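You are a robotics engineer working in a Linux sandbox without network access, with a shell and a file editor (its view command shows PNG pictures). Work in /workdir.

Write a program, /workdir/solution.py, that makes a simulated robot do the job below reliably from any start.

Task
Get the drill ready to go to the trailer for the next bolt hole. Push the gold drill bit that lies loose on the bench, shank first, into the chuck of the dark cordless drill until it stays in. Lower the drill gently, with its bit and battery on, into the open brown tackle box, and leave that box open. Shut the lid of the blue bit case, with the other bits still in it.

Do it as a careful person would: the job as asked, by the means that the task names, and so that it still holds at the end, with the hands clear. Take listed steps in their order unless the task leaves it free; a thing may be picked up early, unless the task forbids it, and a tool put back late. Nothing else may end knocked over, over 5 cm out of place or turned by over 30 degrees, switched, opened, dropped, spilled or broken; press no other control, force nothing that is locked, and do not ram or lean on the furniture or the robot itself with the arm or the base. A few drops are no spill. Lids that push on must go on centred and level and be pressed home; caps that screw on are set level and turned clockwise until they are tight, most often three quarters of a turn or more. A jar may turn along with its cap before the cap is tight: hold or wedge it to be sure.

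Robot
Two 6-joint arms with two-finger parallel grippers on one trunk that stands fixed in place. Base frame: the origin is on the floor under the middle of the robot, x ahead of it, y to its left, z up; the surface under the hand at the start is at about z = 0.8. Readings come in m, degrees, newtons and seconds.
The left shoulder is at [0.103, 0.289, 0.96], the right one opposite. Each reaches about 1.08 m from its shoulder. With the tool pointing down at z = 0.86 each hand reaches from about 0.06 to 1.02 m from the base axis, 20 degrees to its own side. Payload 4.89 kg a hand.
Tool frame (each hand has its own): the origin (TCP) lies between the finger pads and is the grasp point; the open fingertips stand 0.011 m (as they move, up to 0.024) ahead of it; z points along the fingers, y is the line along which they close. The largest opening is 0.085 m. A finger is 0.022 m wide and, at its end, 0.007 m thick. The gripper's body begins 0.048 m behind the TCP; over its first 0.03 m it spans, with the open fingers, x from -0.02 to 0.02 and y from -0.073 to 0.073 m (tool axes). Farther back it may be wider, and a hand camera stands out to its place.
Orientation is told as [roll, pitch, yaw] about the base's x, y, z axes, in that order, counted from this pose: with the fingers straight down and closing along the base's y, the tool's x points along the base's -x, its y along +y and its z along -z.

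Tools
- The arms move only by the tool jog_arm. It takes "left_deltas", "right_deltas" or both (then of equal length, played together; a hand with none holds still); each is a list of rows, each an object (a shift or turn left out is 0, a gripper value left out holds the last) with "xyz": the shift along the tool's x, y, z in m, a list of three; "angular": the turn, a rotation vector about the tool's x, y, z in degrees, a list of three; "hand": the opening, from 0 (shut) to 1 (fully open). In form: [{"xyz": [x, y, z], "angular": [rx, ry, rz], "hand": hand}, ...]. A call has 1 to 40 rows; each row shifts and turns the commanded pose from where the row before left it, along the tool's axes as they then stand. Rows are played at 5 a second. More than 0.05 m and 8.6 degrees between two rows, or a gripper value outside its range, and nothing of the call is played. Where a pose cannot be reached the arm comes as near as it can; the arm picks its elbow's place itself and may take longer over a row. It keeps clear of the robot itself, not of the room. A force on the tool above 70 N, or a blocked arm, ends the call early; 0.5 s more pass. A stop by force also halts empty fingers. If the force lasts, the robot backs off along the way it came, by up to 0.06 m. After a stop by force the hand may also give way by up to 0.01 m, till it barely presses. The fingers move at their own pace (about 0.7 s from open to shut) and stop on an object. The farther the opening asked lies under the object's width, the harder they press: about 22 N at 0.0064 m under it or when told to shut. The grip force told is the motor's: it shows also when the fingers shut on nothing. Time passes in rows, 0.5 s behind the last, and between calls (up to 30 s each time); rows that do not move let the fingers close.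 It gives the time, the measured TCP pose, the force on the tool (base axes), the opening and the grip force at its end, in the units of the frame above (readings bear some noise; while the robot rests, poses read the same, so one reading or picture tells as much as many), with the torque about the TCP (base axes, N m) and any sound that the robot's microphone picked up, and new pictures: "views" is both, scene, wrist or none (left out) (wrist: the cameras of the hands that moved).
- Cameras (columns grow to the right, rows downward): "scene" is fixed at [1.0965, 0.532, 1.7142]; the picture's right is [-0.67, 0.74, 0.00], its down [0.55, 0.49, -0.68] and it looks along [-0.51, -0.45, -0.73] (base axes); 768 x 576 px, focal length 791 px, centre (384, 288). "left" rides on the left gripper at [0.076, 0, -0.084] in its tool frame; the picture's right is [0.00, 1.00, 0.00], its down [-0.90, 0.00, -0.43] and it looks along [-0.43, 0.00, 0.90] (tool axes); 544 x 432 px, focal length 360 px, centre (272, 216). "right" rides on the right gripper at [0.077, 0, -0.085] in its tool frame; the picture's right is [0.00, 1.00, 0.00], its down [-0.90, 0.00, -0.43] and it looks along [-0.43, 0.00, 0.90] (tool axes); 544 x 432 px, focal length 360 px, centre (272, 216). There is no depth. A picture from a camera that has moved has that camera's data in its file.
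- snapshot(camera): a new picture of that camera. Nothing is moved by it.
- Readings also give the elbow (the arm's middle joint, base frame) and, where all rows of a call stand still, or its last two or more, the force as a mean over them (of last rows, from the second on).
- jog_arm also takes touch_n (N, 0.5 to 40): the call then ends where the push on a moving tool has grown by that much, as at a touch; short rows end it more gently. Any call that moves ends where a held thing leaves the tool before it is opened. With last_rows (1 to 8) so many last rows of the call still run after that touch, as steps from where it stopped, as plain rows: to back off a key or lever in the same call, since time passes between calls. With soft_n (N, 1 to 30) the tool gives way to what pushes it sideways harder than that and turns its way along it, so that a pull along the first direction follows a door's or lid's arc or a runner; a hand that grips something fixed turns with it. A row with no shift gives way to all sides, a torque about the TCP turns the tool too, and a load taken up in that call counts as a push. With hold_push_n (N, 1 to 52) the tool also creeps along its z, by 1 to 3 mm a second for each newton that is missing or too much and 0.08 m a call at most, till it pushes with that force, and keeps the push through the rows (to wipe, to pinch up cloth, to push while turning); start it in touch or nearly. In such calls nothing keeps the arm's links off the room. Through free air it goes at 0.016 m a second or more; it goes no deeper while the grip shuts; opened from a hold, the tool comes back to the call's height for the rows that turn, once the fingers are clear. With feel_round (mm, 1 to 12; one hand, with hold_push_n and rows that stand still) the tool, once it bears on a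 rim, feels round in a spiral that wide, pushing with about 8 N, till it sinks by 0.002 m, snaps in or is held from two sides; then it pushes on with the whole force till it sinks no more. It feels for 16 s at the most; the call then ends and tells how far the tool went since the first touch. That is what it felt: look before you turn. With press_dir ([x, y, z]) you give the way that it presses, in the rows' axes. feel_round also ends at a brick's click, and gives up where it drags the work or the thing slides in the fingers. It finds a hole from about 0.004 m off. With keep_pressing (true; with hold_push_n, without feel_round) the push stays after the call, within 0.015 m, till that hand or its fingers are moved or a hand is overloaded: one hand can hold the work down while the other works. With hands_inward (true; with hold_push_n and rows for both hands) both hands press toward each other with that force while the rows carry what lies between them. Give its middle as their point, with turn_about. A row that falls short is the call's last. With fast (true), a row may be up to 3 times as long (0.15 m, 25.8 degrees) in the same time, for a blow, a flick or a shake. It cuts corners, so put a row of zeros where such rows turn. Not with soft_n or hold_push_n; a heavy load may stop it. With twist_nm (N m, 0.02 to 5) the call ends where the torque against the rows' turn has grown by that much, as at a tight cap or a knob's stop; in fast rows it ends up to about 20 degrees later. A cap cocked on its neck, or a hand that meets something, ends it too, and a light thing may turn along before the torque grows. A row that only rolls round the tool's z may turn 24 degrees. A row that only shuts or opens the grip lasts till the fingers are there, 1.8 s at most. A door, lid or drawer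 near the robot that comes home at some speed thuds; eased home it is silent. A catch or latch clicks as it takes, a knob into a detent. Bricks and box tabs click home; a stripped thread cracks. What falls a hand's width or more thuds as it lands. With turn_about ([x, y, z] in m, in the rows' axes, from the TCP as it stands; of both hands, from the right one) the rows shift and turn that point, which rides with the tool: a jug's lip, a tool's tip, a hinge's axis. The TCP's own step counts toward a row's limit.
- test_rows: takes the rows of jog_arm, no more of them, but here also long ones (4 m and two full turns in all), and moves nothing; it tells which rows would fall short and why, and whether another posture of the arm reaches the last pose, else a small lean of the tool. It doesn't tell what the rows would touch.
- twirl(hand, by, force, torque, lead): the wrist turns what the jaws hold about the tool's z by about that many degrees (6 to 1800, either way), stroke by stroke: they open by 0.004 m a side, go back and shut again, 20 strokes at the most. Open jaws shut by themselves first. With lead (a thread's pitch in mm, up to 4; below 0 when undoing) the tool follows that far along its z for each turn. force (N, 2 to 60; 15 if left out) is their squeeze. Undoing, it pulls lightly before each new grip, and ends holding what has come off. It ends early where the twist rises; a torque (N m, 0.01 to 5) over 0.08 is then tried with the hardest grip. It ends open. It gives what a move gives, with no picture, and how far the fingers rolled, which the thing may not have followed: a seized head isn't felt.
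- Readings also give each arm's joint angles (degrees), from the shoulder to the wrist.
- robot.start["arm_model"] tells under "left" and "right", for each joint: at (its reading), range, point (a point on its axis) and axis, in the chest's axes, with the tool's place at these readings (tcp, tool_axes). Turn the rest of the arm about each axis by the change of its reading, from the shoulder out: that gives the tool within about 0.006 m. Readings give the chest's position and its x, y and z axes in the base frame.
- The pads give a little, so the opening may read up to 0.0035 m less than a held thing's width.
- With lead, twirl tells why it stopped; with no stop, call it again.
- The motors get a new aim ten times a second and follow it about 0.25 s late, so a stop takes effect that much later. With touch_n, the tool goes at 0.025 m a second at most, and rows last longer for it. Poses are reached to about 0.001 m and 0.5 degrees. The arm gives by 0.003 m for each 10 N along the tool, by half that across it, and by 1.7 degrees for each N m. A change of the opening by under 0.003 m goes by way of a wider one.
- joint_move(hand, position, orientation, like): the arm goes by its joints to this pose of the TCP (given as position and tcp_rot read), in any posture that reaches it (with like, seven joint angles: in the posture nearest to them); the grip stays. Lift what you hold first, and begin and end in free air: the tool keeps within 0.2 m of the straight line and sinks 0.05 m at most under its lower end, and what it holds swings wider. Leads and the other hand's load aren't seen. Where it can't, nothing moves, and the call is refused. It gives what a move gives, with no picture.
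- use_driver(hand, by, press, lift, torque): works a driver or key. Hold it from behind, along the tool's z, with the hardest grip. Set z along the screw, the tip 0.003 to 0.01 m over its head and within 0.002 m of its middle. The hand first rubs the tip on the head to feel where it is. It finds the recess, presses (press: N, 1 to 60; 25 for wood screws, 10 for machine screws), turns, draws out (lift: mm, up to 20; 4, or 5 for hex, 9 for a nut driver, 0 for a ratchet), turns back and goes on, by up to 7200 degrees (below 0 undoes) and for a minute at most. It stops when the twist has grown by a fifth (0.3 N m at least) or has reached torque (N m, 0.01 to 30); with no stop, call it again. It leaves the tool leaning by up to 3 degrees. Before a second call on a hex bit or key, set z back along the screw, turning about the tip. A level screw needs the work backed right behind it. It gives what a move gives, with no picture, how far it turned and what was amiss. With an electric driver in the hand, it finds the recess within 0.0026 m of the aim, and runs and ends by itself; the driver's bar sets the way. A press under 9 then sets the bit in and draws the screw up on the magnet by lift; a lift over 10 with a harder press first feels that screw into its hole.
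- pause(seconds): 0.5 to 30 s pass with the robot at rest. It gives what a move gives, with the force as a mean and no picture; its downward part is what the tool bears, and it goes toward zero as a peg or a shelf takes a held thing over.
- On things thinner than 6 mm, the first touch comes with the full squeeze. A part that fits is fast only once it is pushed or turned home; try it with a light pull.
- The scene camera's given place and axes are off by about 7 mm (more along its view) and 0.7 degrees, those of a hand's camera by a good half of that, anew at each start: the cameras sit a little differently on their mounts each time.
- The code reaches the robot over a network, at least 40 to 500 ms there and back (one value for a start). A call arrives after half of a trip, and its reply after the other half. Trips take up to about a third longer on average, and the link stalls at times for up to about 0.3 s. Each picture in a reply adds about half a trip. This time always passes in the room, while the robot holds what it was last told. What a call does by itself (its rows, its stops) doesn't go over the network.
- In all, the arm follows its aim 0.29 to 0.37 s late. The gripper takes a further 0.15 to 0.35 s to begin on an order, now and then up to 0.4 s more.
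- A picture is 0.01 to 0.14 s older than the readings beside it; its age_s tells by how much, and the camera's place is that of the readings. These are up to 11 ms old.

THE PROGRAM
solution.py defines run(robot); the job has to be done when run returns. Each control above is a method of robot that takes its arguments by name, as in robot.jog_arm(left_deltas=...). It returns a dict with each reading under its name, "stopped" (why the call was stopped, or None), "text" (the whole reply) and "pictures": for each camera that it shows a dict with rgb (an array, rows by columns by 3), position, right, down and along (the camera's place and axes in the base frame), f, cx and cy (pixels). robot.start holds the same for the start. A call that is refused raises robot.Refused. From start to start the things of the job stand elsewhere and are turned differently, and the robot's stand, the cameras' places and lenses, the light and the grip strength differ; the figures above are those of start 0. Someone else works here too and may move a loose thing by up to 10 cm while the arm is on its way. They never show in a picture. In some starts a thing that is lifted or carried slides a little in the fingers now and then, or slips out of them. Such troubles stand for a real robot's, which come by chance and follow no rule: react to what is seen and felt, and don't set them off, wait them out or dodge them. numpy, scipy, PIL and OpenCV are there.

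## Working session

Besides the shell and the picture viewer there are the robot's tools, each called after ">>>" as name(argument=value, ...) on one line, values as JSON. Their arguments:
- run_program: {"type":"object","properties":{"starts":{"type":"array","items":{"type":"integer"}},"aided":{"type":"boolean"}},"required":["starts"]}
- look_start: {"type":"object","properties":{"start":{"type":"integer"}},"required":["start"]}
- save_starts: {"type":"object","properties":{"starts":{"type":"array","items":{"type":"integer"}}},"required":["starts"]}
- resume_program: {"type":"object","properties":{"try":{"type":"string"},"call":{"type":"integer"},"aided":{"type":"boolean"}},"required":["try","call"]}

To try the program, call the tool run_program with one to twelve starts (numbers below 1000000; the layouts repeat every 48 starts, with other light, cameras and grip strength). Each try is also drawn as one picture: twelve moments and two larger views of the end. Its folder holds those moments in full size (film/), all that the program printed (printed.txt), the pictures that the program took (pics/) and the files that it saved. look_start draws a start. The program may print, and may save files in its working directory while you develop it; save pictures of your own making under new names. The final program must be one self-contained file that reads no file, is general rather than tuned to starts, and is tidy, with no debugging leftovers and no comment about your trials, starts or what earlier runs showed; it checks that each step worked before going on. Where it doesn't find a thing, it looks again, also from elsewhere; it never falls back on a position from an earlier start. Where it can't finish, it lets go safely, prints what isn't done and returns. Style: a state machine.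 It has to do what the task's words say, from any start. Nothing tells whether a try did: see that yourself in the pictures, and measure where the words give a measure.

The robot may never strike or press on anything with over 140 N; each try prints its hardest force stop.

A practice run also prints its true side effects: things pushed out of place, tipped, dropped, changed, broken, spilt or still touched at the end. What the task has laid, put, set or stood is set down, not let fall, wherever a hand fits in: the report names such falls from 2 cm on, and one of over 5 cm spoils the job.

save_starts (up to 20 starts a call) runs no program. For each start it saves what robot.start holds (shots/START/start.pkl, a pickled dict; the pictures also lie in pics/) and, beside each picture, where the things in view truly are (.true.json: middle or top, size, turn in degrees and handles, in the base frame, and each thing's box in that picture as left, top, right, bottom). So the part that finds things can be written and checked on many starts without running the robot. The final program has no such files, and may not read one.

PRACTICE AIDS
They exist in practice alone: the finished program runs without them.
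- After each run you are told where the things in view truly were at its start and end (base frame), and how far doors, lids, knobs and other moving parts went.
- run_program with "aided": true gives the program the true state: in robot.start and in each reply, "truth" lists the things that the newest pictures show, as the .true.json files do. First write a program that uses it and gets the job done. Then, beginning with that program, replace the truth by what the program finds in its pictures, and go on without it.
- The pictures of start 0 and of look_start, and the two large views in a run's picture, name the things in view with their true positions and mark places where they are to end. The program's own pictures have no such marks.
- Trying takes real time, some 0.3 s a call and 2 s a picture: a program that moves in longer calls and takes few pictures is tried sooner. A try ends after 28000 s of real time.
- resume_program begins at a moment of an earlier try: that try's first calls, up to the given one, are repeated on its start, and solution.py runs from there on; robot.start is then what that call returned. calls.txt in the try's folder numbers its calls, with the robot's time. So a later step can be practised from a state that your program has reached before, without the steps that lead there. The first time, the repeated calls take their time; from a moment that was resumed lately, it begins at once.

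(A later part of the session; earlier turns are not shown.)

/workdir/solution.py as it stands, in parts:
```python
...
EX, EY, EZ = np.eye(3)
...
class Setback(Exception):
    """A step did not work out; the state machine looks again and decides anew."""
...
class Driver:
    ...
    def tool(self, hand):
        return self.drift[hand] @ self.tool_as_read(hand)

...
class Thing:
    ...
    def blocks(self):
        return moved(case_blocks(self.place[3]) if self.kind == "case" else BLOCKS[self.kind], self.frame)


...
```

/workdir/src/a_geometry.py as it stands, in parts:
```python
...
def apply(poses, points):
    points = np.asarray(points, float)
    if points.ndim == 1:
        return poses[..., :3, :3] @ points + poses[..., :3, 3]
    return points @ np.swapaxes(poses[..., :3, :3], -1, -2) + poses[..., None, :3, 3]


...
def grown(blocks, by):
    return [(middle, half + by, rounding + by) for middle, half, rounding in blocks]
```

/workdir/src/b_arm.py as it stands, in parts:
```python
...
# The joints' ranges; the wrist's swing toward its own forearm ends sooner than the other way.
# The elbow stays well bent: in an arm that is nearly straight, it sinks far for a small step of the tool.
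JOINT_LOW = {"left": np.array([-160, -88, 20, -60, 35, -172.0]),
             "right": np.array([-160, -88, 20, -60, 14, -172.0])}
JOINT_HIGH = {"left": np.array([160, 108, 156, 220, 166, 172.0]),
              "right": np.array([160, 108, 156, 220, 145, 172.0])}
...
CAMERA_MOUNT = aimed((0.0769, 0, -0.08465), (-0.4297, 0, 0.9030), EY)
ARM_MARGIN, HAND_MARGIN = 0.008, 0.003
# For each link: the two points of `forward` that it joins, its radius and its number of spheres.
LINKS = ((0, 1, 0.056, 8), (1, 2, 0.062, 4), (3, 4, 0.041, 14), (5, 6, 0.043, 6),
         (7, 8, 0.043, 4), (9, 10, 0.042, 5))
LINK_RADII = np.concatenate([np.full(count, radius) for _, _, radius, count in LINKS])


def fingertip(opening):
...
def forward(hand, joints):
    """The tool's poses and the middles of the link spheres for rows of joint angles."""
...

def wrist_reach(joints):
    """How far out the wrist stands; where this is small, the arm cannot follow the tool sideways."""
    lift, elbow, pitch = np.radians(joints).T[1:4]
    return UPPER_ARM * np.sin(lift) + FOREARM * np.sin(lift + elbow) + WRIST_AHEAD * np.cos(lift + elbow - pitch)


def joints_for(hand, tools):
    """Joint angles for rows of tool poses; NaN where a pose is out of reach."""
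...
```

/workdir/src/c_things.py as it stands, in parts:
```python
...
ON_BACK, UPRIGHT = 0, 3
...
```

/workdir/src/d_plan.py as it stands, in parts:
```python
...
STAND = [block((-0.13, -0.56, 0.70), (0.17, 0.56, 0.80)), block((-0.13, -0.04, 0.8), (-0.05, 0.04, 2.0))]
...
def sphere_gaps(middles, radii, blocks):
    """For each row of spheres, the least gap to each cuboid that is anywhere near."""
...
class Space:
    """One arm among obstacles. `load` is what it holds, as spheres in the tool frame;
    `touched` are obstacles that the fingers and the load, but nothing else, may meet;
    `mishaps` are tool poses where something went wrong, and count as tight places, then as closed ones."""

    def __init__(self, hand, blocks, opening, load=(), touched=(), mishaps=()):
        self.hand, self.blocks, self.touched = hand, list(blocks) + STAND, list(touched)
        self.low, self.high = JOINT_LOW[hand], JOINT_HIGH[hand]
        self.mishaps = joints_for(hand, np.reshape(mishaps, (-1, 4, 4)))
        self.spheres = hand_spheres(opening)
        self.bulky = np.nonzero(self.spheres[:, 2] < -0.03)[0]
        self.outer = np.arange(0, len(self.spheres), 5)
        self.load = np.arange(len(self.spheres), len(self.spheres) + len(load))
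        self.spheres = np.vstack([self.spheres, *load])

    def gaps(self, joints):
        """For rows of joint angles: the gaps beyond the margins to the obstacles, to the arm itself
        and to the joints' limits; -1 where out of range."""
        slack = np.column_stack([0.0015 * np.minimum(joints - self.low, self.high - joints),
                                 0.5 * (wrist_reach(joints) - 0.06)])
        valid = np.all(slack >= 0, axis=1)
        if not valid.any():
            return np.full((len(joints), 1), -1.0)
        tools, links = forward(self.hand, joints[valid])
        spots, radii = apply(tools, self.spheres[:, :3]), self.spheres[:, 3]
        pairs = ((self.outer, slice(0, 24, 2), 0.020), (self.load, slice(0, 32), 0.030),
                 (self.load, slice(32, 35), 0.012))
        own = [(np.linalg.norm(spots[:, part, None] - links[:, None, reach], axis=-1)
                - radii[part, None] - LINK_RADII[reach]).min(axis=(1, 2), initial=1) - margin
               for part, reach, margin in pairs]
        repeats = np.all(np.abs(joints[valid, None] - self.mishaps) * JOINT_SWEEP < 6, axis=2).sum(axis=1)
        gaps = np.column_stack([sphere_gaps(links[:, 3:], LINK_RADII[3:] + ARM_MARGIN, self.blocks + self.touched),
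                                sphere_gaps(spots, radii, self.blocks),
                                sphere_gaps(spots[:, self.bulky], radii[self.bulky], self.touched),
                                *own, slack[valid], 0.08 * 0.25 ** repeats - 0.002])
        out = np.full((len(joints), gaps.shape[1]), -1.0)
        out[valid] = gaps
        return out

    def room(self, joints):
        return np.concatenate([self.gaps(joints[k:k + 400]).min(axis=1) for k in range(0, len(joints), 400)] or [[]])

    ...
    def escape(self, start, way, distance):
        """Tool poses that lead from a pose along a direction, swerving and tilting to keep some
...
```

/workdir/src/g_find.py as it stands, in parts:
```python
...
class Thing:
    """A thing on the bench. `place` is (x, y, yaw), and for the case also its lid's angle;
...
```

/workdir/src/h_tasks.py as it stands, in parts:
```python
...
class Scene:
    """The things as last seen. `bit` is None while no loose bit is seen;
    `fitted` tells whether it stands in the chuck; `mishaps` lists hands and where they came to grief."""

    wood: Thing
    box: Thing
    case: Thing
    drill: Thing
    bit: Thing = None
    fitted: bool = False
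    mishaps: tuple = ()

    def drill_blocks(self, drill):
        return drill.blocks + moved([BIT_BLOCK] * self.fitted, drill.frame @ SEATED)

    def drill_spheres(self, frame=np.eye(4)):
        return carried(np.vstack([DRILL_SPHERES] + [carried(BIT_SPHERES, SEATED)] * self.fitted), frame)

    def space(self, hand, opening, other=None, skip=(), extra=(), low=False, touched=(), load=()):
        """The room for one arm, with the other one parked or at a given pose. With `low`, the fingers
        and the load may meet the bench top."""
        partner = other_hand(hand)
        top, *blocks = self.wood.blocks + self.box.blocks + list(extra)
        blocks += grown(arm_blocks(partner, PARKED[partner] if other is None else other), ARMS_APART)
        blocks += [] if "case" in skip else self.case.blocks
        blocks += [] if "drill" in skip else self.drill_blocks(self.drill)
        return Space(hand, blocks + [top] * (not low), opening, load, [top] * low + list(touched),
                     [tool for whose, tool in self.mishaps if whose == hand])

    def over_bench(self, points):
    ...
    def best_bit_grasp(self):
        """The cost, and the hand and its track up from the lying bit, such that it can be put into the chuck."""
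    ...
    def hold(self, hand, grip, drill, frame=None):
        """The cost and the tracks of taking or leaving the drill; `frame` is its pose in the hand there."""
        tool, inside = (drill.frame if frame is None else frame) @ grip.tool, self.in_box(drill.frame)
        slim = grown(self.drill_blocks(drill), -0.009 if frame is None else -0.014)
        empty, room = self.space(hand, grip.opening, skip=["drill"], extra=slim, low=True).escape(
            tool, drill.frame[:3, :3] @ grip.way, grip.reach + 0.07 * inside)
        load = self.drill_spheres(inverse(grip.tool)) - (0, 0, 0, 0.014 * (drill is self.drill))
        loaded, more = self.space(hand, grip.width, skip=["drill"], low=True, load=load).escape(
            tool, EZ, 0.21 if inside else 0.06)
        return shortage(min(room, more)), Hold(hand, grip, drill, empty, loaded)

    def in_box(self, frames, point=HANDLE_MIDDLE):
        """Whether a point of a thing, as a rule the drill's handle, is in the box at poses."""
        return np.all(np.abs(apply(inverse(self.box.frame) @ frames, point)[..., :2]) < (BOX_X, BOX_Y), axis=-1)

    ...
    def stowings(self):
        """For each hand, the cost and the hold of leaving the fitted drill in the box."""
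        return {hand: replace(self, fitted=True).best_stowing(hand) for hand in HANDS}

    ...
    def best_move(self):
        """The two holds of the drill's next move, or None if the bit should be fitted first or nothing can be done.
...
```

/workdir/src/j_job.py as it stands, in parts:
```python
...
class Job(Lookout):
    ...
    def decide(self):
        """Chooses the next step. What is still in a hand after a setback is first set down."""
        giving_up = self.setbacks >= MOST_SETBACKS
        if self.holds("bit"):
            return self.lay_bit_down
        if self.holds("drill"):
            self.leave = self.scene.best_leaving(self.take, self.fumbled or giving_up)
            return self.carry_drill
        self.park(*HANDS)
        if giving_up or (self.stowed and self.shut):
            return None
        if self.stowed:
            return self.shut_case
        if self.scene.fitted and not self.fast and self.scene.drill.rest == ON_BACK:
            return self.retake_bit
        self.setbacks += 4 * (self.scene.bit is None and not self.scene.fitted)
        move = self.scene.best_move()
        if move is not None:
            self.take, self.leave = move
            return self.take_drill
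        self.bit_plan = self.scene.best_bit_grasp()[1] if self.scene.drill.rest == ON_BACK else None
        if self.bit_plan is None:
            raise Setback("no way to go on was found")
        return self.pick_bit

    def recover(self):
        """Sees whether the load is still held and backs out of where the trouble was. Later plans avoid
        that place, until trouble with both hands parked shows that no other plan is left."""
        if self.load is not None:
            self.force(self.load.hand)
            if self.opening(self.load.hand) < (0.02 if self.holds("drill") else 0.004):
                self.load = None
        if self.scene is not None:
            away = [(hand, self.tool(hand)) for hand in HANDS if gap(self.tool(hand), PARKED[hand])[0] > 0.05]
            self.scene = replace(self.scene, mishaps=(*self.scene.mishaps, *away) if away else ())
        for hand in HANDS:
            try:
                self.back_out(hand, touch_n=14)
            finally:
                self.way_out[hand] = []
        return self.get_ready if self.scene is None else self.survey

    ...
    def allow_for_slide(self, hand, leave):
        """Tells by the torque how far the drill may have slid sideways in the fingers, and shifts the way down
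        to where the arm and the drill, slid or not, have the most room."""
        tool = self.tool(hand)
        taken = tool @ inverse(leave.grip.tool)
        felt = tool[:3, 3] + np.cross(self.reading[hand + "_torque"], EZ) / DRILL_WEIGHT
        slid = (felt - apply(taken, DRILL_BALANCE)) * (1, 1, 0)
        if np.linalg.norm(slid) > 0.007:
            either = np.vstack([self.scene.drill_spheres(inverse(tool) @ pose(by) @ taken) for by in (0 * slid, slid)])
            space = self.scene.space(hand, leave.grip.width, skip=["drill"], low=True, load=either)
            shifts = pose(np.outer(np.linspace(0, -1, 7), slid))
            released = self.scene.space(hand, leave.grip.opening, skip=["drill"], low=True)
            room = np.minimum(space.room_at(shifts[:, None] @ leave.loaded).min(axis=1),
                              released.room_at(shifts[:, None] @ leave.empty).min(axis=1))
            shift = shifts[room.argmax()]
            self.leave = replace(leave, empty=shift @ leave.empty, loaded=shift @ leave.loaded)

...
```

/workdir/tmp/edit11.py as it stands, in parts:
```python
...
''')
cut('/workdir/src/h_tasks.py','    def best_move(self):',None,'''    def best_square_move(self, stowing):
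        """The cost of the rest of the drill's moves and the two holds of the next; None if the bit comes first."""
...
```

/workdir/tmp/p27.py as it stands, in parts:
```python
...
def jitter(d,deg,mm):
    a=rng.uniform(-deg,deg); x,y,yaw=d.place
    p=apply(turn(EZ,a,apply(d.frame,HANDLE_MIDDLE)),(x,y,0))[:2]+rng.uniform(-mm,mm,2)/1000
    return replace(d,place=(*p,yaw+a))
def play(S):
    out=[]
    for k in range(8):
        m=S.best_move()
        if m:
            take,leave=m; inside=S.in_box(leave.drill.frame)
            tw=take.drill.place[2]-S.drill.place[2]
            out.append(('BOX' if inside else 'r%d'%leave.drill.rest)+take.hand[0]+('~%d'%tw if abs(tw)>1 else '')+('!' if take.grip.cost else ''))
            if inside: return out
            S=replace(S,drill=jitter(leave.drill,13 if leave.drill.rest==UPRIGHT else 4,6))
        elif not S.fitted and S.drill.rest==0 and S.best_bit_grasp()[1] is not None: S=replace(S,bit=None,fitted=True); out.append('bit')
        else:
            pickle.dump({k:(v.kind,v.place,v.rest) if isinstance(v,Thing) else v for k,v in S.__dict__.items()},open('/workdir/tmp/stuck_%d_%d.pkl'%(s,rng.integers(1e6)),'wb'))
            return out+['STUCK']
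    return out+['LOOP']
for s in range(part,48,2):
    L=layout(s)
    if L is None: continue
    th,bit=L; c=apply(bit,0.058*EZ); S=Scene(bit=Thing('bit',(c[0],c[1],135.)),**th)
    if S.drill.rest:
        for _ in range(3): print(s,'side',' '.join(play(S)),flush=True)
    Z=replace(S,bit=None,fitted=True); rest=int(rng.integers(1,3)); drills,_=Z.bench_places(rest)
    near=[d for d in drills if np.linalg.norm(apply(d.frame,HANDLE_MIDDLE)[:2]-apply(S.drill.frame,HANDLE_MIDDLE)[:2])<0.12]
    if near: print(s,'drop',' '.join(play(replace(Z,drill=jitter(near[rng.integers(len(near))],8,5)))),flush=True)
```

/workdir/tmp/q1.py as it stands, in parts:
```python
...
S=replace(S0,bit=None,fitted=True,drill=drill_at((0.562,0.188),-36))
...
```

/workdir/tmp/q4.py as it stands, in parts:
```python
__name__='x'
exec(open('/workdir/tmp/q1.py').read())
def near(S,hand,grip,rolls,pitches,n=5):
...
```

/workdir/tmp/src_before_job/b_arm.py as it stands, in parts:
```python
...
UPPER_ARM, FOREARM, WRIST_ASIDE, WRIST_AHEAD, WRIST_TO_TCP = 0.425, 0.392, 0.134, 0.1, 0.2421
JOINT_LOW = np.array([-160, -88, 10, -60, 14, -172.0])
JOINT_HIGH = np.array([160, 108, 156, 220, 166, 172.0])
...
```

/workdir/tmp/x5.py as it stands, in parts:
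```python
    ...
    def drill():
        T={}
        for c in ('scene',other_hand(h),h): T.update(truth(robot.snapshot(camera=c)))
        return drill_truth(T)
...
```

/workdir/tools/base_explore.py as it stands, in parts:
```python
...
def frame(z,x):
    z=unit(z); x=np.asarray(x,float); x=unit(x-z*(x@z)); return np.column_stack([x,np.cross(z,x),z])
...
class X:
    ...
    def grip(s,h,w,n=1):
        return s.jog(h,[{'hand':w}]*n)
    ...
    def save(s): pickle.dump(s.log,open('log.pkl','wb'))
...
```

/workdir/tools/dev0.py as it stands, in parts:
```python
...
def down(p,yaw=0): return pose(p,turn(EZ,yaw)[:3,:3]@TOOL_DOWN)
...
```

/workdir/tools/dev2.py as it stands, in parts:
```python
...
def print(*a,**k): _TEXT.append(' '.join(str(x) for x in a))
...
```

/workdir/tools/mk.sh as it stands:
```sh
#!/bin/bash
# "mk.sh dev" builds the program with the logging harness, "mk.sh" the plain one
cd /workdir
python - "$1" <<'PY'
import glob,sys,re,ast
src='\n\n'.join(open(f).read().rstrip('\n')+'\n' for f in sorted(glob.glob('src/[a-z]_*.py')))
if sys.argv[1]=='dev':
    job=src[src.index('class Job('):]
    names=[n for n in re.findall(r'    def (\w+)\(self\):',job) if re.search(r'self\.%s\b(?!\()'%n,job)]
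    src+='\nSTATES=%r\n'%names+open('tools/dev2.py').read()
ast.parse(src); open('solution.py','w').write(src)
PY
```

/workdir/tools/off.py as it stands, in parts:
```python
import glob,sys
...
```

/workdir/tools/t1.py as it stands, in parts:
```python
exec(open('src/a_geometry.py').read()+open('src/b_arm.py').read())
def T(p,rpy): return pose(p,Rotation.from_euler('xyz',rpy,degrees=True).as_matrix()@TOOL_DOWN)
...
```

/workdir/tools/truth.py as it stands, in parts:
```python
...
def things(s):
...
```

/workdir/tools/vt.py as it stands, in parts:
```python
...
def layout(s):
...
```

```bash
cd /workdir && python - <<'E'
def sub(f,a,b,n=1):
    s=open(f).read(); assert s.count(a)==n,(f,a,s.count(a)); open(f,'w').write(s.replace(a,b))
sub('src/b_arm.py','[-160, -88, 20, -60,','[-160, -88, 10, -60,',2)
sub('src/b_arm.py',"""# The elbow stays well bent: in an arm that is nearly straight, it sinks far for a small step of the tool.
""","")
sub('src/b_arm.py','''for _, _, radius, count in LINKS])
''','''for _, _, radius, count in LINKS])
NEAR_ELBOW = np.interp(np.arange(len(LINK_RADII)), (0, 7, 12, 25), (0, 1, 1, 0))
''')
sub('src/b_arm.py','''def wrist_reach(joints):''','''def sunk(links, joints):
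    """The link spheres as low as they may come: a nearly straight elbow sinks far for a small error of the tool."""
    return links - np.outer(0.003 * np.maximum(22 - joints[:, 2], 0), NEAR_ELBOW)[..., None] * EZ


def wrist_reach(joints):''')
sub('src/d_plan.py','''    `mishaps` are tool poses where something went wrong, and count as tight places, then as closed ones."""

    def __init__(self, hand, blocks, opening, load=(), touched=(), mishaps=()):
''','''    `mishaps` are tool poses where something went wrong, and count as tight places, then as closed ones;
    `margin` is how far the links keep from obstacles."""

    def __init__(self, hand, blocks, opening, load=(), touched=(), mishaps=(), margin=ARM_MARGIN):
''')
sub('src/d_plan.py','''        self.low, self.high = JOINT_LOW[hand], JOINT_HIGH[hand]
''','''        self.low, self.high, self.link_radii = JOINT_LOW[hand], JOINT_HIGH[hand], LINK_RADII + margin
''')
sub('src/d_plan.py','''        gaps = np.column_stack([sphere_gaps(links[:, 3:], LINK_RADII[3:] + ARM_MARGIN, self.blocks + self.touched),
''','''        lowest = sunk(links, joints[valid])
        gaps = np.column_stack([sphere_gaps(lowest[:, 3:], self.link_radii[3:], self.blocks + self.touched),
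''')
sub('src/h_tasks.py','''if whose == hand])
''','''if whose == hand], self.margin)
''')
sub('src/h_tasks.py','''`mishaps` lists hands and where they came to grief."""''','''`mishaps` lists hands and where they came to grief;
    `margin` is how far the arms' links keep from things."""''')
sub('src/h_tasks.py','''    mishaps: tuple = ()
''','''    mishaps: tuple = ()
    margin: float = ARM_MARGIN
''')
sub('src/j_job.py','''        if self.bit_plan is None:
            raise Setback("no way to go on was found")
        return self.pick_bit
''','''        return self.make_room if self.bit_plan is None else self.pick_bit

    def make_room(self):
        """Lets the arms pass things a little more closely, as no plan was found."""
        if self.scene.margin < LEAST_ARM_MARGIN + 0.001:
            raise Setback("no way to go on was found")
        self.scene = replace(self.scene, margin=self.scene.margin - 0.002)
        return self.decide
''')
sub('src/b_arm.py','ARM_MARGIN, HAND_MARGIN = 0.008, 0.003','ARM_MARGIN, LEAST_ARM_MARGIN, HAND_MARGIN = 0.008, 0.002, 0.003')
E
tools/mk.sh; awk 'length>120' solution.py | wc -l; cp tmp/final_v4.py solution.py
cat > tmp/q5.py <<'E'
__name__='x'
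exec(open('/workdir/tmp/q1.py').read())
rng=np.random.default_rng(0)
for s in (33,4,35,25,23):
    th,bit=layout(s); S=Scene(fitted=True,**th); cs=[]
    for _ in range(30 if s==33 else 10):
        T=replace(S,box=replace(S.box,place=tuple(np.array(S.box.place)+rng.normal(0,1,3)*(0.003,0.003,0.7))))
        for m in (8,6,4,2):
            c=min(v[0] for v in replace(T,margin=m/1000).stowings().values())
            if np.isfinite(c): break
        cs.append('%.0f'%c+('@%d'%m if m<8 else ''))
    print(s,*cs,flush=True)
th,bit=layout(33); S=Scene(**th); sp=S.space('left',0.085,skip=['drill']); sp.low=sp.low-30
for q in ([11,80,6.3,7.4,75.4,-0.5],[11,78,10.5,9.6,75.4,-0.5]):
    q=np.array([q],float); L=forward('left',q)[1]
    print('bare gap to the backboard block',sphere_gaps(L[:,3:],LINK_RADII[3:],S.wood.blocks[1:2]).min(),'room',sp.room(q))
E
time python tmp/q5.py; sed -n '/def take_drill/,/def allow_for_slide/p' src/j_job.py
```

```text
0
33 28 27 23 26 23 25 24 27 23 27 25 26 28 27@6 25 30 25 28 26 25 28@6 24 26 28 28@6 29 24 22 27 27@6
4 22 22 22 22 22 22 21 22 27 22
35 19 17 17 19 19 19 16 19 22 19
25 20 20 20 19 19 20 19 19 20 19
23 11 11 11 10 11 11 11 9 11 9
bare gap to the backboard block 0.024306631565093995 room [-0.037]
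bare gap to the backboard block 0.038348494946956635 room [-0.037]
    def take_drill(self):
        """Grips the drill's handle, clear of the trigger, and lifts it."""
        hand, grip = self.take.hand, self.take.grip
        self.grip(hand, grip.opening)
        self.go(hand, self.take.empty[-1])
        views = self.check_scene(other_hand(hand), [self.look(hand)])
        self.note(refined(self.scene.drill, views, self.hulls_but("drill"), reaches=(6, 4, 3), firmness=5))
        self.take = take = least([self.scene.hold(hand, grip, self.scene.drill), (50, self.take)])[1]
        self.enter(hand, take.empty)
        self.settle(hand, take.empty[0])
        self.grip(hand, 0)
        if abs(self.opening(hand) - grip.width) > 0.006:
            self.grip(hand, grip.opening)
            raise Setback("the fingers missed the drill's handle")
        self.load, self.way_out[hand], self.fumbled = Load(hand, "drill", inverse(grip.tool)), take.loaded, False
        self.back_out(hand)
        if self.force(hand)[2] > -0.6 * DRILL_WEIGHT:
            raise Setback("the drill did not come up")
        return self.carry_drill

    def carry_drill(self):
        """Brings the drill over its new place and makes sure that this is still free."""
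        hand = self.load.hand
        self.park(other_hand(hand))
        self.go(hand, self.leave.loaded[-1])
        self.check_scene(other_hand(hand))
        self.allow_for_slide(hand, self.leave)
        return self.set_drill_down

    def allow_for_slide(self, hand, leave):
real	1m3.854s
user	1m2.425s
sys	0m1.489s
```

```bash
cd /workdir && cat > tmp/q6.py <<'E'
__name__='x'
exec(open('/workdir/tmp/q1.py').read())
th,bit=layout(33); S=Scene(**th)
best=None
for yaw in (1,91,181,271):
    d=Thing('drill',(0,0,yaw),UPRIGHT); d=Thing('drill',(*(np.array([0.532,0.037])-apply(d.frame,(0,0,-0.025))[:2]),yaw),UPRIGHT)
    if d.frame[1,2]<-0.9: best=d
print('drill',np.array(best.place),'top',np.vstack(best.hulls).max(0))
for q in ([-11,80,6.3,7.4,75.4,-0.5],[-11,78,10.5,9.6,75.4,-0.5],[-11,72,22.5,15.6,75.4,-0.5]):
    q=np.array([q],float); L=forward('left',q)[1]
    for nm,B in (('backboard',S.wood.blocks[1:2]),('drill',best.blocks)):
        g=sphere_gaps(L[0,3:26,None],LINK_RADII[3:26,None],B).min(1); print(q[0,2],nm,'gap mm %.0f'%(g.min()*1000),'sphere',3+g.argmin(),L[0,3+g.argmin()])
E
python tmp/q6.py; grep -n "def arm_blocks" -A14 src/*.py | cut -d- -f3- | cut -c1-150
```

```text
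drill [0.532 0.012 1.   ] top [0.569 0.193 1.035]
6.3 backboard gap mm 13 sphere 6 [0.386 0.216 1.023]
6.3 drill gap mm -1 sphere 8 [0.445 0.205 1.034]
10.5 backboard gap mm 25 sphere 6 [0.383 0.217 1.036]
10.5 drill gap mm 5 sphere 8 [0.442 0.205 1.048]
22.5 backboard gap mm 63 sphere 6 [0.374 0.218 1.073]
22.5 drill gap mm 34 sphere 8 [0.43  0.207 1.091]
src/d_plan.py:9:def arm_blocks(hand, tool):
    """An arm at rest as cuboids; the last of them holds its fingers."""
    links = forward(hand, joints_for(hand, tool[None]))[1][0]
    ends = np.cumsum([0] + [count for *_, count in LINKS])
    blocks = [rod(links[a], links[b - 1], LINK_RADII[a]) for a, b in zip(ends[:-1], ends[1:])]
    return blocks + [block((-0.056, -0.045, -0.16), (0.04, 0.045, -0.075), tool),
                     block((0.04, -0.025, -0.13), (0.107, 0.025, -0.075), tool),
                     block((-0.021, -0.075, -0.11), (0.021, 0.075, -0.048), tool),
                     block((-0.021, -0.075, -0.048), (0.021, 0.075, 0.025), tool)]


def sphere_gaps(middles, radii, blocks):
    """For each row of spheres, the least gap to each cuboid that is anywhere near."""
    low, high = middles.min(axis=(0, 1)), middles.max(axis=(0, 1))
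    middles, gaps = middles.astype(np.float32), [np.ones(len(middles))]
```

```bash
cd /workdir && python - <<'E'
def sub(f,a,b,n=1):
    s=open(f).read(); assert s.count(a)==n,(f,a,s.count(a)); open(f,'w').write(s.replace(a,b))
sub('src/d_plan.py','''    `margin` is how far the links keep from obstacles."""

    def __init__(self, hand, blocks, opening, load=(), touched=(), mishaps=(), margin=ARM_MARGIN):
        self.hand, self.blocks, self.touched = hand, list(blocks) + STAND, list(touched)
''','''    `shunned` are obstacles for the links alone; `margin` is how far the links keep from obstacles."""

    def __init__(self, hand, blocks, opening, load=(), touched=(), mishaps=(), shunned=(), margin=ARM_MARGIN):
        self.hand, self.blocks, self.touched = hand, list(blocks) + STAND, list(touched)
        self.shunned = self.blocks + self.touched + list(shunned)
''')
sub('src/d_plan.py','''        lowest = sunk(links, joints[valid])
        gaps = np.column_stack([sphere_gaps(lowest[:, 3:], self.link_radii[3:], self.blocks + self.touched),
''','''        gaps = np.column_stack([sphere_gaps(sunk(links, joints[valid])[:, 3:], self.link_radii[3:], self.shunned),
''')
sub('src/h_tasks.py','if whose == hand], self.margin)','if whose == hand], shunned, self.margin)')
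sub('src/h_tasks.py','''        slim = grown(self.drill_blocks(drill), -0.009 if frame is None else -0.014)
        empty, room = self.space(hand, grip.opening, skip=["drill"], extra=slim, low=True).escape(
''','''        whole = self.drill_blocks(drill)
        slim = grown(whole, -0.009 if frame is None else -0.014)
        empty, room = self.space(hand, grip.opening, skip=["drill"], extra=slim, low=True, shunned=whole).escape(
''')
sub('src/j_job.py','''            released = self.scene.space(hand, leave.grip.opening, skip=["drill"], low=True)
''','''            released = self.scene.space(hand, leave.grip.opening, skip=["drill"], low=True, shunned=leave.drill.blocks)
''')
E
grep -n "    def space" -A3 src/h_tasks.py
```

```text
155:    def space(self, hand, opening, other=None, skip=(), extra=(), low=False, touched=(), load=()):
156-        """The room for one arm, with the other one parked or at a given pose. With `low`, the fingers
157-        and the load may meet the bench top."""
158-        partner = other_hand(hand)
```

```bash
cd /workdir && sed -i 's/low=False, touched=(), load=()):/low=False, touched=(), load=(), shunned=()):/' src/h_tasks.py && python - <<'E'
s=open('tmp/p27.py').read()
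s=s[:s.index('def play')]+'''
def play(S):
    out=[]
    for k in range(12):
        m=S.best_move()
        if m:
            take,leave=m; inside=S.in_box(leave.drill.frame); tw=take.drill.place[2]-S.drill.place[2]
            e=min(np.nanmin(joints_for(take.hand,t)[:,2]) for H in m for t in (H.empty,H.loaded))
            out.append(('BOX' if inside else 'r%d'%leave.drill.rest)+take.hand[0]+('~%d'%tw if abs(tw)>1 else '')+('!' if take.grip.cost else '')+('(e%d)'%e if e<22 else ''))
            if inside: return out
            S=replace(S,drill=jitter(leave.drill,13 if leave.drill.rest==UPRIGHT else 4,6))
        elif not S.fitted and S.drill.rest==0 and S.best_bit_grasp()[1] is not None: S=replace(S,bit=None,fitted=True); out.append('bit')
        elif S.margin>0.003: S=replace(S,margin=S.margin-0.002); out.append('CLOSER')
        else: return out+['STUCK']
    return out+['LOOP']
def noisy(t): return replace(t,place=(*(np.array(t.place[:3])+rng.normal(0,1,3)*(0.002,0.002,0.5)),*t.place[3:]))
for s in range(part,48,2):
    L=layout(s)
    if L is None: continue
    th,bit=L; c=apply(bit,0.058*EZ); res={}
    for _ in range(6 if th['drill'].rest else 2):
        r=' '.join(play(Scene(bit=Thing('bit',(c[0],c[1],135.)),**{k:noisy(t) for k,t in th.items()}))); res[r]=res.get(r,0)+1
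    print(s,res,flush=True)
'''
open('tmp/q7.py','w').write(s)
E
export OMP_NUM_THREADS=1 OPENBLAS_NUM_THREADS=1; (timeout 560 python tmp/q7.py 0 5 > tmp/q7_0.txt 2>&1 &  timeout 560 python tmp/q7.py 1 5 > tmp/q7_1.txt 2>&1; wait); cat tmp/q7_?.txt | wc -l; sort -n tmp/q7_?.txt | grep "STUCK\|LOOP\|CLOSER\|(e\|r3\|~\|Error" | cut -c1-260
```

```text
12
1 {'bit CLOSER BOXl': 2}
2 {'bit CLOSER CLOSER r0l~14 BOXr': 2}
3 {'bit CLOSER r0l~-7(e16) BOXr': 1, 'bit CLOSER r0l~-13(e16) BOXr': 1}
4 {'bit CLOSER r0r BOXl(e19)': 1, 'bit CLOSER r0r BOXl(e16)': 1}
5 {'CLOSER r0l bit BOXr': 2}
6 {'CLOSER r0l bit BOXr': 2}
7 {'bit CLOSER BOXr': 1, 'CLOSER r0l bit BOXr': 1}
8 {'bit CLOSER BOXr': 2}
9 {'CLOSER r0l bit BOXr': 2}
10 {'bit CLOSER BOXr': 2}
11 {'bit CLOSER r0l BOXr': 2}
12 {'CLOSER r0l bit BOXr': 1, 'CLOSER r0r bit BOXr(e21)': 1}
```

```bash
cd /workdir && python - <<'E'
def sub(f,a,b,n=1):
    s=open(f).read(); assert s.count(a)==n,(f,a,s.count(a)); open(f,'w').write(s.replace(a,b))
sub('src/d_plan.py','''        self.hand, self.blocks, self.touched = hand, list(blocks) + STAND, list(touched)
        self.shunned = self.blocks + self.touched + list(shunned)
''','''        self.hand, self.blocks, self.touched, self.shunned = hand, list(blocks) + STAND, list(touched), shunned
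''')
sub('src/d_plan.py','''    `shunned` are obstacles for the links alone; `margin` is how far the links keep from obstacles."""''',
'''    `shunned` are obstacles for the links short of the last; `margin` is how far the links keep from obstacles."""''')
sub('src/d_plan.py','''        gaps = np.column_stack([sphere_gaps(sunk(links, joints[valid])[:, 3:], self.link_radii[3:], self.shunned),
''','''        lowest = sunk(links, joints[valid])
        gaps = np.column_stack([sphere_gaps(lowest[:, 3:], self.link_radii[3:], self.blocks + self.touched),
                                sphere_gaps(lowest[:, 3:-5], self.link_radii[3:-5], self.shunned),
''')
E
export OMP_NUM_THREADS=1 OPENBLAS_NUM_THREADS=1; (timeout 1500 python tmp/q7.py 0 5 > tmp/q7_0.txt 2>&1 &  timeout 1500 python tmp/q7.py 1 5 > tmp/q7_1.txt 2>&1; wait); cat tmp/q7_?.txt | wc -l; sort -n tmp/q7_?.txt | grep "STUCK\|LOOP\|CLOSER\|(e\|r3\|~\|Error" | cut -c1-260
```

```text
44
1 {'bit BOXl(e21)': 2}
3 {'r0l~-7(e16) bit BOXr': 1, 'r0l~-13(e16) bit BOXr': 1}
4 {'r0r bit BOXl(e19)': 1, 'r0r bit BOXl(e16)': 1}
12 {'r0l bit BOXr(e20)': 1, 'r0r bit BOXr(e21)': 1}
13 {'r0l bit BOXr(e20)': 2}
21 {'bit BOXr(e20)': 2}
23 {'bit BOXr(e15)': 1, 'bit BOXr(e18)': 1}
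25 {'r3l r0r bit BOXr': 2, 'r3l r0r bit BOXr(e21)': 4}
28 {'r3l r0l bit BOXr': 1, 'r3l r0l~-7 bit BOXr': 1, 'r3l r0r bit BOXr': 4}
29 {'bit BOXr(e20)': 2}
30 {'r3l r0r(e17) bit BOXr(e20)': 1, 'r3l r0r bit BOXr(e20)': 5}
33 {'r3l(e20) r0r bit BOXr': 2, 'r3l r0r bit BOXr': 3, 'r3l(e19) r0r bit BOXr': 1}
34 {'r0r bit BOXr(e21)': 1, 'r0l bit BOXr': 1}
35 {'bit BOXl(e17)': 1, 'bit BOXl(e16)': 1}
40 {'bit BOXr(e21)': 2}
41 {'bit BOXr(e20)': 2}
42 {'bit BOXl(e17)': 1, 'bit BOXl(e19)': 1}
43 {'bit BOXr(e20)': 2}
45 {'bit BOXl(e21)': 1, 'bit BOXl(e20)': 1}
47 {'bit BOXr(e21)': 2}
```

```bash
cd /workdir && python - <<'E'
s=open('src/j_job.py').read()
a=s.index('        return self.make_room if'); b=s.index('    def recover(self)')
s=s[:a]+'''        if self.bit_plan is None:
            self.scene = replace(self.scene, margin=max(self.scene.margin - 0.002, LEAST_ARM_MARGIN))
            raise Setback("no way to go on was found")
        return self.pick_bit

'''+s[b:]
s=s.replace('''        """Chooses the next step. What is still in a hand after a setback is first set down."""''','''        """Chooses the next step. What is still in a hand after a setback is first set down.
        Where no step is found, the arms may pass things a little more closely the next time."""''')
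open('src/j_job.py','w').write(s)
E
tools/mk.sh && awk 'length>120' solution.py | wc -l && diff solution.py tmp/final_v4.py | grep -c '^<' && tools/mk.sh dev
```

```text
0
31
```

>>> run_program(starts=[929841,480033,480003,480004], aided=true)

```text
start 929841: the program ran to its end; ended at 1172 s after 566 calls; force stops 0; side effects: none; picture: runs/071_start929841/film.png
truly, at the start (base frame, m): drill chuck middle [0.627, -0.05, 0.828], turned to -2.0 degrees (shut 0.0, open 360.0); black cordless drill middle [0.65, 0.042, 0.832], turned -154.0 degrees; tackle box top [0.761, -0.234, 0.804], turned 178.0 degrees; blue bit case lid middle [0.739, 0.282, 0.888], turned to 112.0 degrees (shut 0.0, open 112.0); tackle box lid middle [0.619, -0.228, 1.136], turned to 98.0 degrees (shut 0.0, open 98.0); large drill bit middle [0.505, -0.081, 0.805], turned -135.0 degrees; drill speed switch middle [0.563, -0.001, 0.826], slid to 0.0 (shut 0.0, open 0.01); drill clutch ring middle [0.611, -0.017, 0.828], turned to 0.0 degrees (shut 0.0, open 120.0); drill direction switch middle [0.627, 0.026, 0.835], slid to 0.005 (shut -0.005, open 0.005); drill trigger middle [0.653, 0.016, 0.831], slid to -0.0 (shut 0.0, open 0.008); brown tackle box middle [0.757, -0.233, 0.895], turned 178.0 degrees
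truly, at the end (base frame, m): drill chuck middle [0.8, -0.17, 0.952], turned to 0.0 degrees (shut 0.0, open 360.0); black cordless drill middle [0.777, -0.196, 0.864], turned -40.0 degrees; tackle box top [0.761, -0.234, 0.804], turned 178.0 degrees; blue bit case lid middle [0.817, 0.204, 0.826], turned to -0.0 degrees (shut 0.0, open 112.0)
truly, parts that move: drill chuck turns from 0 (shut) to 360 (open) degrees: -2 at the start, -2 to 0.5 on the way, 0 at the end; blue bit case lid turns from 0 (shut) to 112 (open) degrees: 112 at the start, -0 to 112 on the way, -0 at the end; tackle box lid turns from 0 (shut) to 98 (open) degrees: 98 at the start, 98 to 98 on the way, 98 at the end; drill speed switch slides from 0 (shut) to 10 (open) mm: 0 at the start, 0 to 0 on the way, 0 at the end; drill clutch ring turns from 0 (shut) to 120 (open) degrees: 0 at the start, 0 to 0 on the way, 0 at the end; drill direction switch slides from -5 (shut) to 5 (open) mm: 5 at the start, 5 to 5 on the way, 5 at the end; drill trigger slides from 0 (shut) to 8 (open) mm: -0 at the start, -0 to -0 on the way, -0 at the end; blue bit case latch slides from 0 (shut) to 22 (open) mm: 0 at the start, 0 to 0 on the way, 0 at the end
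Setback: stopped in row 12 (left hand): the held thing left the tool; the commanded pose i / Setback: stopped in row 6 (right hand): the force on the tool changed by as much as was as / The job is done. / calls 566 setbacks 2 t 1172

start 480033: the program ran to its end; ended at 883 s after 409 calls; force stops 0; side effects: none; picture: runs/071_start480033/film.png
truly, at the start (base frame, m): drill chuck middle [0.627, -0.05, 0.828], turned to -2.0 degrees (shut 0.0, open 360.0); black cordless drill middle [0.65, 0.042, 0.832], turned -154.0 degrees; tackle box top [0.761, -0.233, 0.804], turned 178.0 degrees; blue bit case lid middle [0.739, 0.282, 0.888], turned to 112.0 degrees (shut 0.0, open 112.0); tackle box lid middle [0.619, -0.228, 1.136], turned to 98.0 degrees (shut 0.0, open 98.0); large drill bit middle [0.505, -0.081, 0.805], turned -135.0 degrees; drill clutch ring middle [0.611, -0.017, 0.828], turned to 0.0 degrees (shut 0.0, open 120.0); brown tackle box middle [0.757, -0.233, 0.895], turned 178.0 degrees; drill speed switch middle [0.563, -0.001, 0.826], slid to 0.0 (shut 0.0, open 0.01); drill direction switch middle [0.627, 0.026, 0.835], slid to 0.005 (shut -0.005, open 0.005); drill trigger middle [0.653, 0.016, 0.831], slid to -0.0 (shut 0.0, open 0.008)
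truly, at the end (base frame, m): drill chuck middle [0.807, -0.175, 0.952], turned to 0.1 degrees (shut 0.0, open 360.0); black cordless drill middle [0.785, -0.2, 0.864], turned -42.0 degrees; tackle box top [0.761, -0.233, 0.804], turned 178.0 degrees; blue bit case lid middle [0.817, 0.205, 0.826], turned to -0.0 degrees (shut 0.0, open 112.0)
truly, parts that move: drill chuck turns from 0 (shut) to 360 (open) degrees: -2 at the start, -2 to 0.2 on the way, 0.1 at the end; blue bit case lid turns from 0 (shut) to 112 (open) degrees: 112 at the start, -0 to 112 on the way, -0 at the end; tackle box lid turns from 0 (shut) to 98 (open) degrees: 98 at the start, 98 to 98 on the way, 98 at the end; drill clutch ring turns from 0 (shut) to 120 (open) degrees: 0 at the start, 0 to 0 on the way, 0 at the end; drill speed switch slides from 0 (shut) to 10 (open) mm: 0 at the start, 0 to 0 on the way, 0 at the end; drill direction switch slides from -5 (shut) to 5 (open) mm: 5 at the start, 5 to 5 on the way, 5 at the end; drill trigger slides from 0 (shut) to 8 (open) mm: -0 at the start, -0 to -0 on the way, -0 at the end; blue bit case latch slides from 0 (shut) to 22 (open) mm: 0 at the start, 0 to 0 on the way, -0 at the end
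The job is done. / calls 409 setbacks 0 t 883

start 480003: the program ran to its end; ended at 712 s after 344 calls; force stops 0; side effects: none; picture: runs/071_start480003/film.png
truly, at the start (base frame, m): drill chuck middle [0.929, 0.13, 0.948], turned to -0.0 degrees (shut 0.0, open 360.0); black cordless drill middle [0.914, 0.099, 0.86], turned -26.0 degrees; tackle box top [0.723, -0.173, 0.804], turned 137.0 degrees; blue bit case lid middle [0.702, 0.387, 0.888], turned to 112.0 degrees (shut 0.0, open 112.0); tackle box lid middle [0.62, -0.076, 1.136], turned to 97.9 degrees (shut 0.0, open 98.0); brown tackle box middle [0.72, -0.171, 0.895], turned 137.0 degrees; drill battery middle [0.858, -0.015, 0.864], turned -26.0 degrees; large drill bit middle [0.47, 0.025, 0.805], turned -135.0 degrees
truly, at the end (base frame, m): drill chuck middle [0.74, -0.106, 0.952], turned to -0.2 degrees (shut 0.0, open 360.0); black cordless drill middle [0.734, -0.14, 0.864], turned -9.0 degrees; blue bit case lid middle [0.78, 0.309, 0.826], turned to -0.0 degrees (shut 0.0, open 112.0)
truly, parts that move: drill chuck turns from 0 (shut) to 360 (open) degrees: -0 at the start, -0.3 to 0.3 on the way, -0.2 at the end; blue bit case lid turns from 0 (shut) to 112 (open) degrees: 112 at the start, -0 to 112 on the way, -0 at the end; tackle box lid turns from 0 (shut) to 98 (open) degrees: 97.9 at the start, 97.9 to 98 on the way, 98 at the end; drill clutch ring turns from 0 (shut) to 120 (open) degrees: 0 at the start, 0 to 0 on the way, 0 at the end; drill speed switch slides from 0 (shut) to 10 (open) mm: 0 at the start, 0 to 0 on the way, 0 at the end; blue bit case latch slides from 0 (shut) to 22 (open) mm: 0 at the start, 0 to 0 on the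 way, 0 at the end; drill trigger slides from 0 (shut) to 8 (open) mm: -0 at the start, -0 to -0 on the way, -0 at the end; drill direction switch slides from -5 (shut) to 5 (open) mm: 5 at the start, 5 to 5 on the way, 5 at the end
The job is done. / calls 344 setbacks 0 t 712

start 480004: the program ran to its end; ended at 2439 s after 1212 calls; force stops 0; side effects: none; picture: runs/071_start480004/film.png
truly, at the start (base frame, m): drill chuck middle [0.628, 0.216, 0.948], turned to -0.0 degrees (shut 0.0, open 360.0); black cordless drill middle [0.647, 0.188, 0.86], turned 35.0 degrees; tackle box top [0.909, -0.095, 0.804], turned -123.0 degrees; blue bit case lid middle [0.773, 0.316, 0.888], turned to 112.0 degrees (shut 0.0, open 112.0); drill speed switch middle [0.595, 0.263, 0.891], slid to 0.0 (shut 0.0, open 0.01); drill clutch ring middle [0.621, 0.226, 0.913], turned to 0.0 degrees (shut 0.0, open 120.0); drill direction switch middle [0.637, 0.211, 0.873], slid to 0.005 (shut -0.005, open 0.005); large drill bit middle [0.54, -0.045, 0.805], turned -135.0 degrees; drill trigger middle [0.647, 0.188, 0.886], slid to -0.0 (shut 0.0, open 0.008)
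truly, at the end (base frame, m): drill chuck middle [0.88, -0.189, 0.942], turned to -0.6 degrees (shut 0.0, open 360.0); black cordless drill middle [0.913, -0.139, 0.867], turned -165.0 degrees; tackle box top [0.909, -0.095, 0.804], turned -123.0 degrees; blue bit case lid middle [0.773, 0.316, 0.888], turned to 112.0 degrees (shut 0.0, open 112.0)
truly, parts that move: drill chuck turns from 0 (shut) to 360 (open) degrees: -0 at the start, -0.6 to -0 on the way, -0.6 at the end; blue bit case lid turns from 0 (shut) to 112 (open) degrees: 112 at the start, 112 to 112 on the way, 112 at the end; drill speed switch slides from 0 (shut) to 10 (open) mm: 0 at the start, 0 to 0 on the way, 0 at the end; drill clutch ring turns from 0 (shut) to 120 (open) degrees: 0 at the start, 0 to 0 on the way, 0 at the end; drill direction switch slides from -5 (shut) to 5 (open) mm: 5 at the start, 5 to 5 on the way, 5 at the end; drill trigger slides from 0 (shut) to 8 (open) mm: -0 at the start, -0 to -0 on the way, -0 at the end; tackle box lid turns from 0 (shut) to 98 (open) degrees: 98 at the start, 98 to 98 on the way, 98 at the end; blue bit case latch slides from 0 (shut) to 22 (open) mm: 0 at the start, 0 to 0 on the way, 0 at the end
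Setback: stopped in row 9 (right hand): the held thing left the tool; the commanded pose i / Setback: not found: drill / Setback: not found: drill / Setback: not found: drill / Setback: not found: drill / Setback: not found: drill / Setback: not found: drill / Not done: lower the drill into the box; shut the bit case. / calls 1212 setbacks 19 t 2438
```

```bash
cd /workdir && tools/mk.sh && cp solution.py tmp/final_v5.py && rm -rf tmp/src_v13 && cp -r src tmp/src_v13 && md5sum solution.py && grep -h "TRUE MOVE\|Setback\|blocked" runs/071_*/log.txt | cut -c1-150
```

```text
9cceeb91e5b4e449b2b0f7a875cd6d5a  solution.py
Setback: stopped in row 9 (right hand): the held thing left the tool; the commanded pose is now the measured one
   [291] TRUE MOVE black cordless drill [-6. -2.  0.] -165.0 -165.0
   [291] TRUE MOVE large drill bit [-19.  -7.  -8.] 150.0 148.0
Setback: not found: drill
Setback: not found: drill
Setback: not found: drill
Setback: not found: drill
Setback: not found: drill
Setback: not found: drill
Setback: stopped in row 12 (left hand): the held thing left the tool; the commanded pose is now the measured one
Setback: stopped in row 6 (right hand): the force on the tool changed by as much as was asked; the commanded pose now lies on the row's line, as far a
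   [454] TRUE MOVE black cordless drill [-6.  4. -2.] -40.0 -40.0
   [454] TRUE MOVE large drill bit [-22.  14.  -1.] -162.0 -160.0
```

```bash
cd /workdir && grep -v "^       cpu" runs/071_start480004/log.txt | awk '/^\[2[3-9][0-9]\]/{p=1} /^\[3[0-9][0-9]\]/{p=0} p' | cut -c1-200 | tail -16; echo ----; grep -v "^       cpu" runs/071_start929841/log.txt | awk '/^\[3[2-9][0-9]\]/{p=1} /^\[4[6-9][0-9]\]/{p=0} p' | grep -v "^      box" | cut -c1-170 | head -30; python - <<'E'
from PIL import Image
im=Image.open('runs/071_start480004/film.png'); im.crop((0,600,1280,1000)).save('tmp/end_480004.png')
E
```

```text
[600] t=1220 survey
Setback: not found: drill
[756] t=1533 recover
[756] t=1533 get_ready
[760] t=1543 survey
Setback: not found: drill
[915] t=1851 recover
[915] t=1851 get_ready
[919] t=1861 survey
Setback: not found: drill
[1054] t=2123 recover
[1054] t=2123 get_ready
[1058] t=2133 survey
Setback: not found: drill
Not done: lower the drill into the box; shut the bit case.
calls 1212 setbacks 19 t 2438
----
[326] t=644 carry_drill
      # route len 1.32 tilt 36 cpu 1
   [328] CHUCK -1.0 0.3
      # slide [0. 0. 0.] shift [ 8.11 -3.84  0.  ]
[335] t=669 set_drill_down
   [337] stop: stopped in row 10 (right hand): the force on the tool changed by as much as was asked; the commanded pose now 
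        touch_n 5 f [  0.2   1.2 -13.3] tq [ 0.12 -0.06  0.01] w 0.0429 g 33.2 q [ -3.9  37.6   0.   60.6  85.9  66.5 -54.7]
   [338] stop: stopped in row 6 (right hand): the force on the tool changed by as much as was asked; the commanded pose now l
        touch_n 5 f [ -0.1  -0.8 -13.5] tq [ 0.12 -0.1   0.01] w 0.0421 g 32.5 q [ -4.   37.7   0.   62.3  87.9  66.7 -54.7]
Setback: stopped in row 6 (right hand): the force on the tool changed by as much as was asked; the commanded pose now lies on the row's line, as far along as the tool got
[338] t=678 recover
[342] t=686 survey
[355] t=707 decide
[356] t=707 carry_drill
      # route len 1.26 tilt 36 cpu 2
      # slide [0. 0. 0.] shift [0. 0. 0.]
[366] t=735 set_drill_down
   [368] stop: stopped in row 13 (right hand): the force on the tool changed by as much as was asked; the commanded pose now 
        touch_n 5 f [ -0.7  -0.9 -11.1] tq [ 0.21 -0.25 -0.03] w 0.042 g 31.5 q [ 34.7  24.5   0.  101.9 131.1  90.   -0.5]
[378] t=765 survey
      # sign True 8 [0. 0. 0. 0. 0. 0.]
[413] t=832 decide
[414] t=834 take_drill
[430] t=868 carry_drill
      # route len 1.20 tilt 36 cpu 1
      # slide [0. 0. 0.] shift [ 7.99 -1.37  0.  ]
[438] t=890 set_drill_down
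   [442] stop: stopped in row 23 (right hand): the force on the tool changed by as much as was asked; the commanded pose now 
        touch_n 5 f [  0.1   0.6 -12.3] tq [ 0.14 -0.07 -0.04] w 0.0433 g 34.6 q [ -2.3  42.3   0.   70.3 101.9  71.3 -52.2]
   [454] TRUE MOVE black cordless drill [-6.  4. -2.] -40.0 -40.0
```

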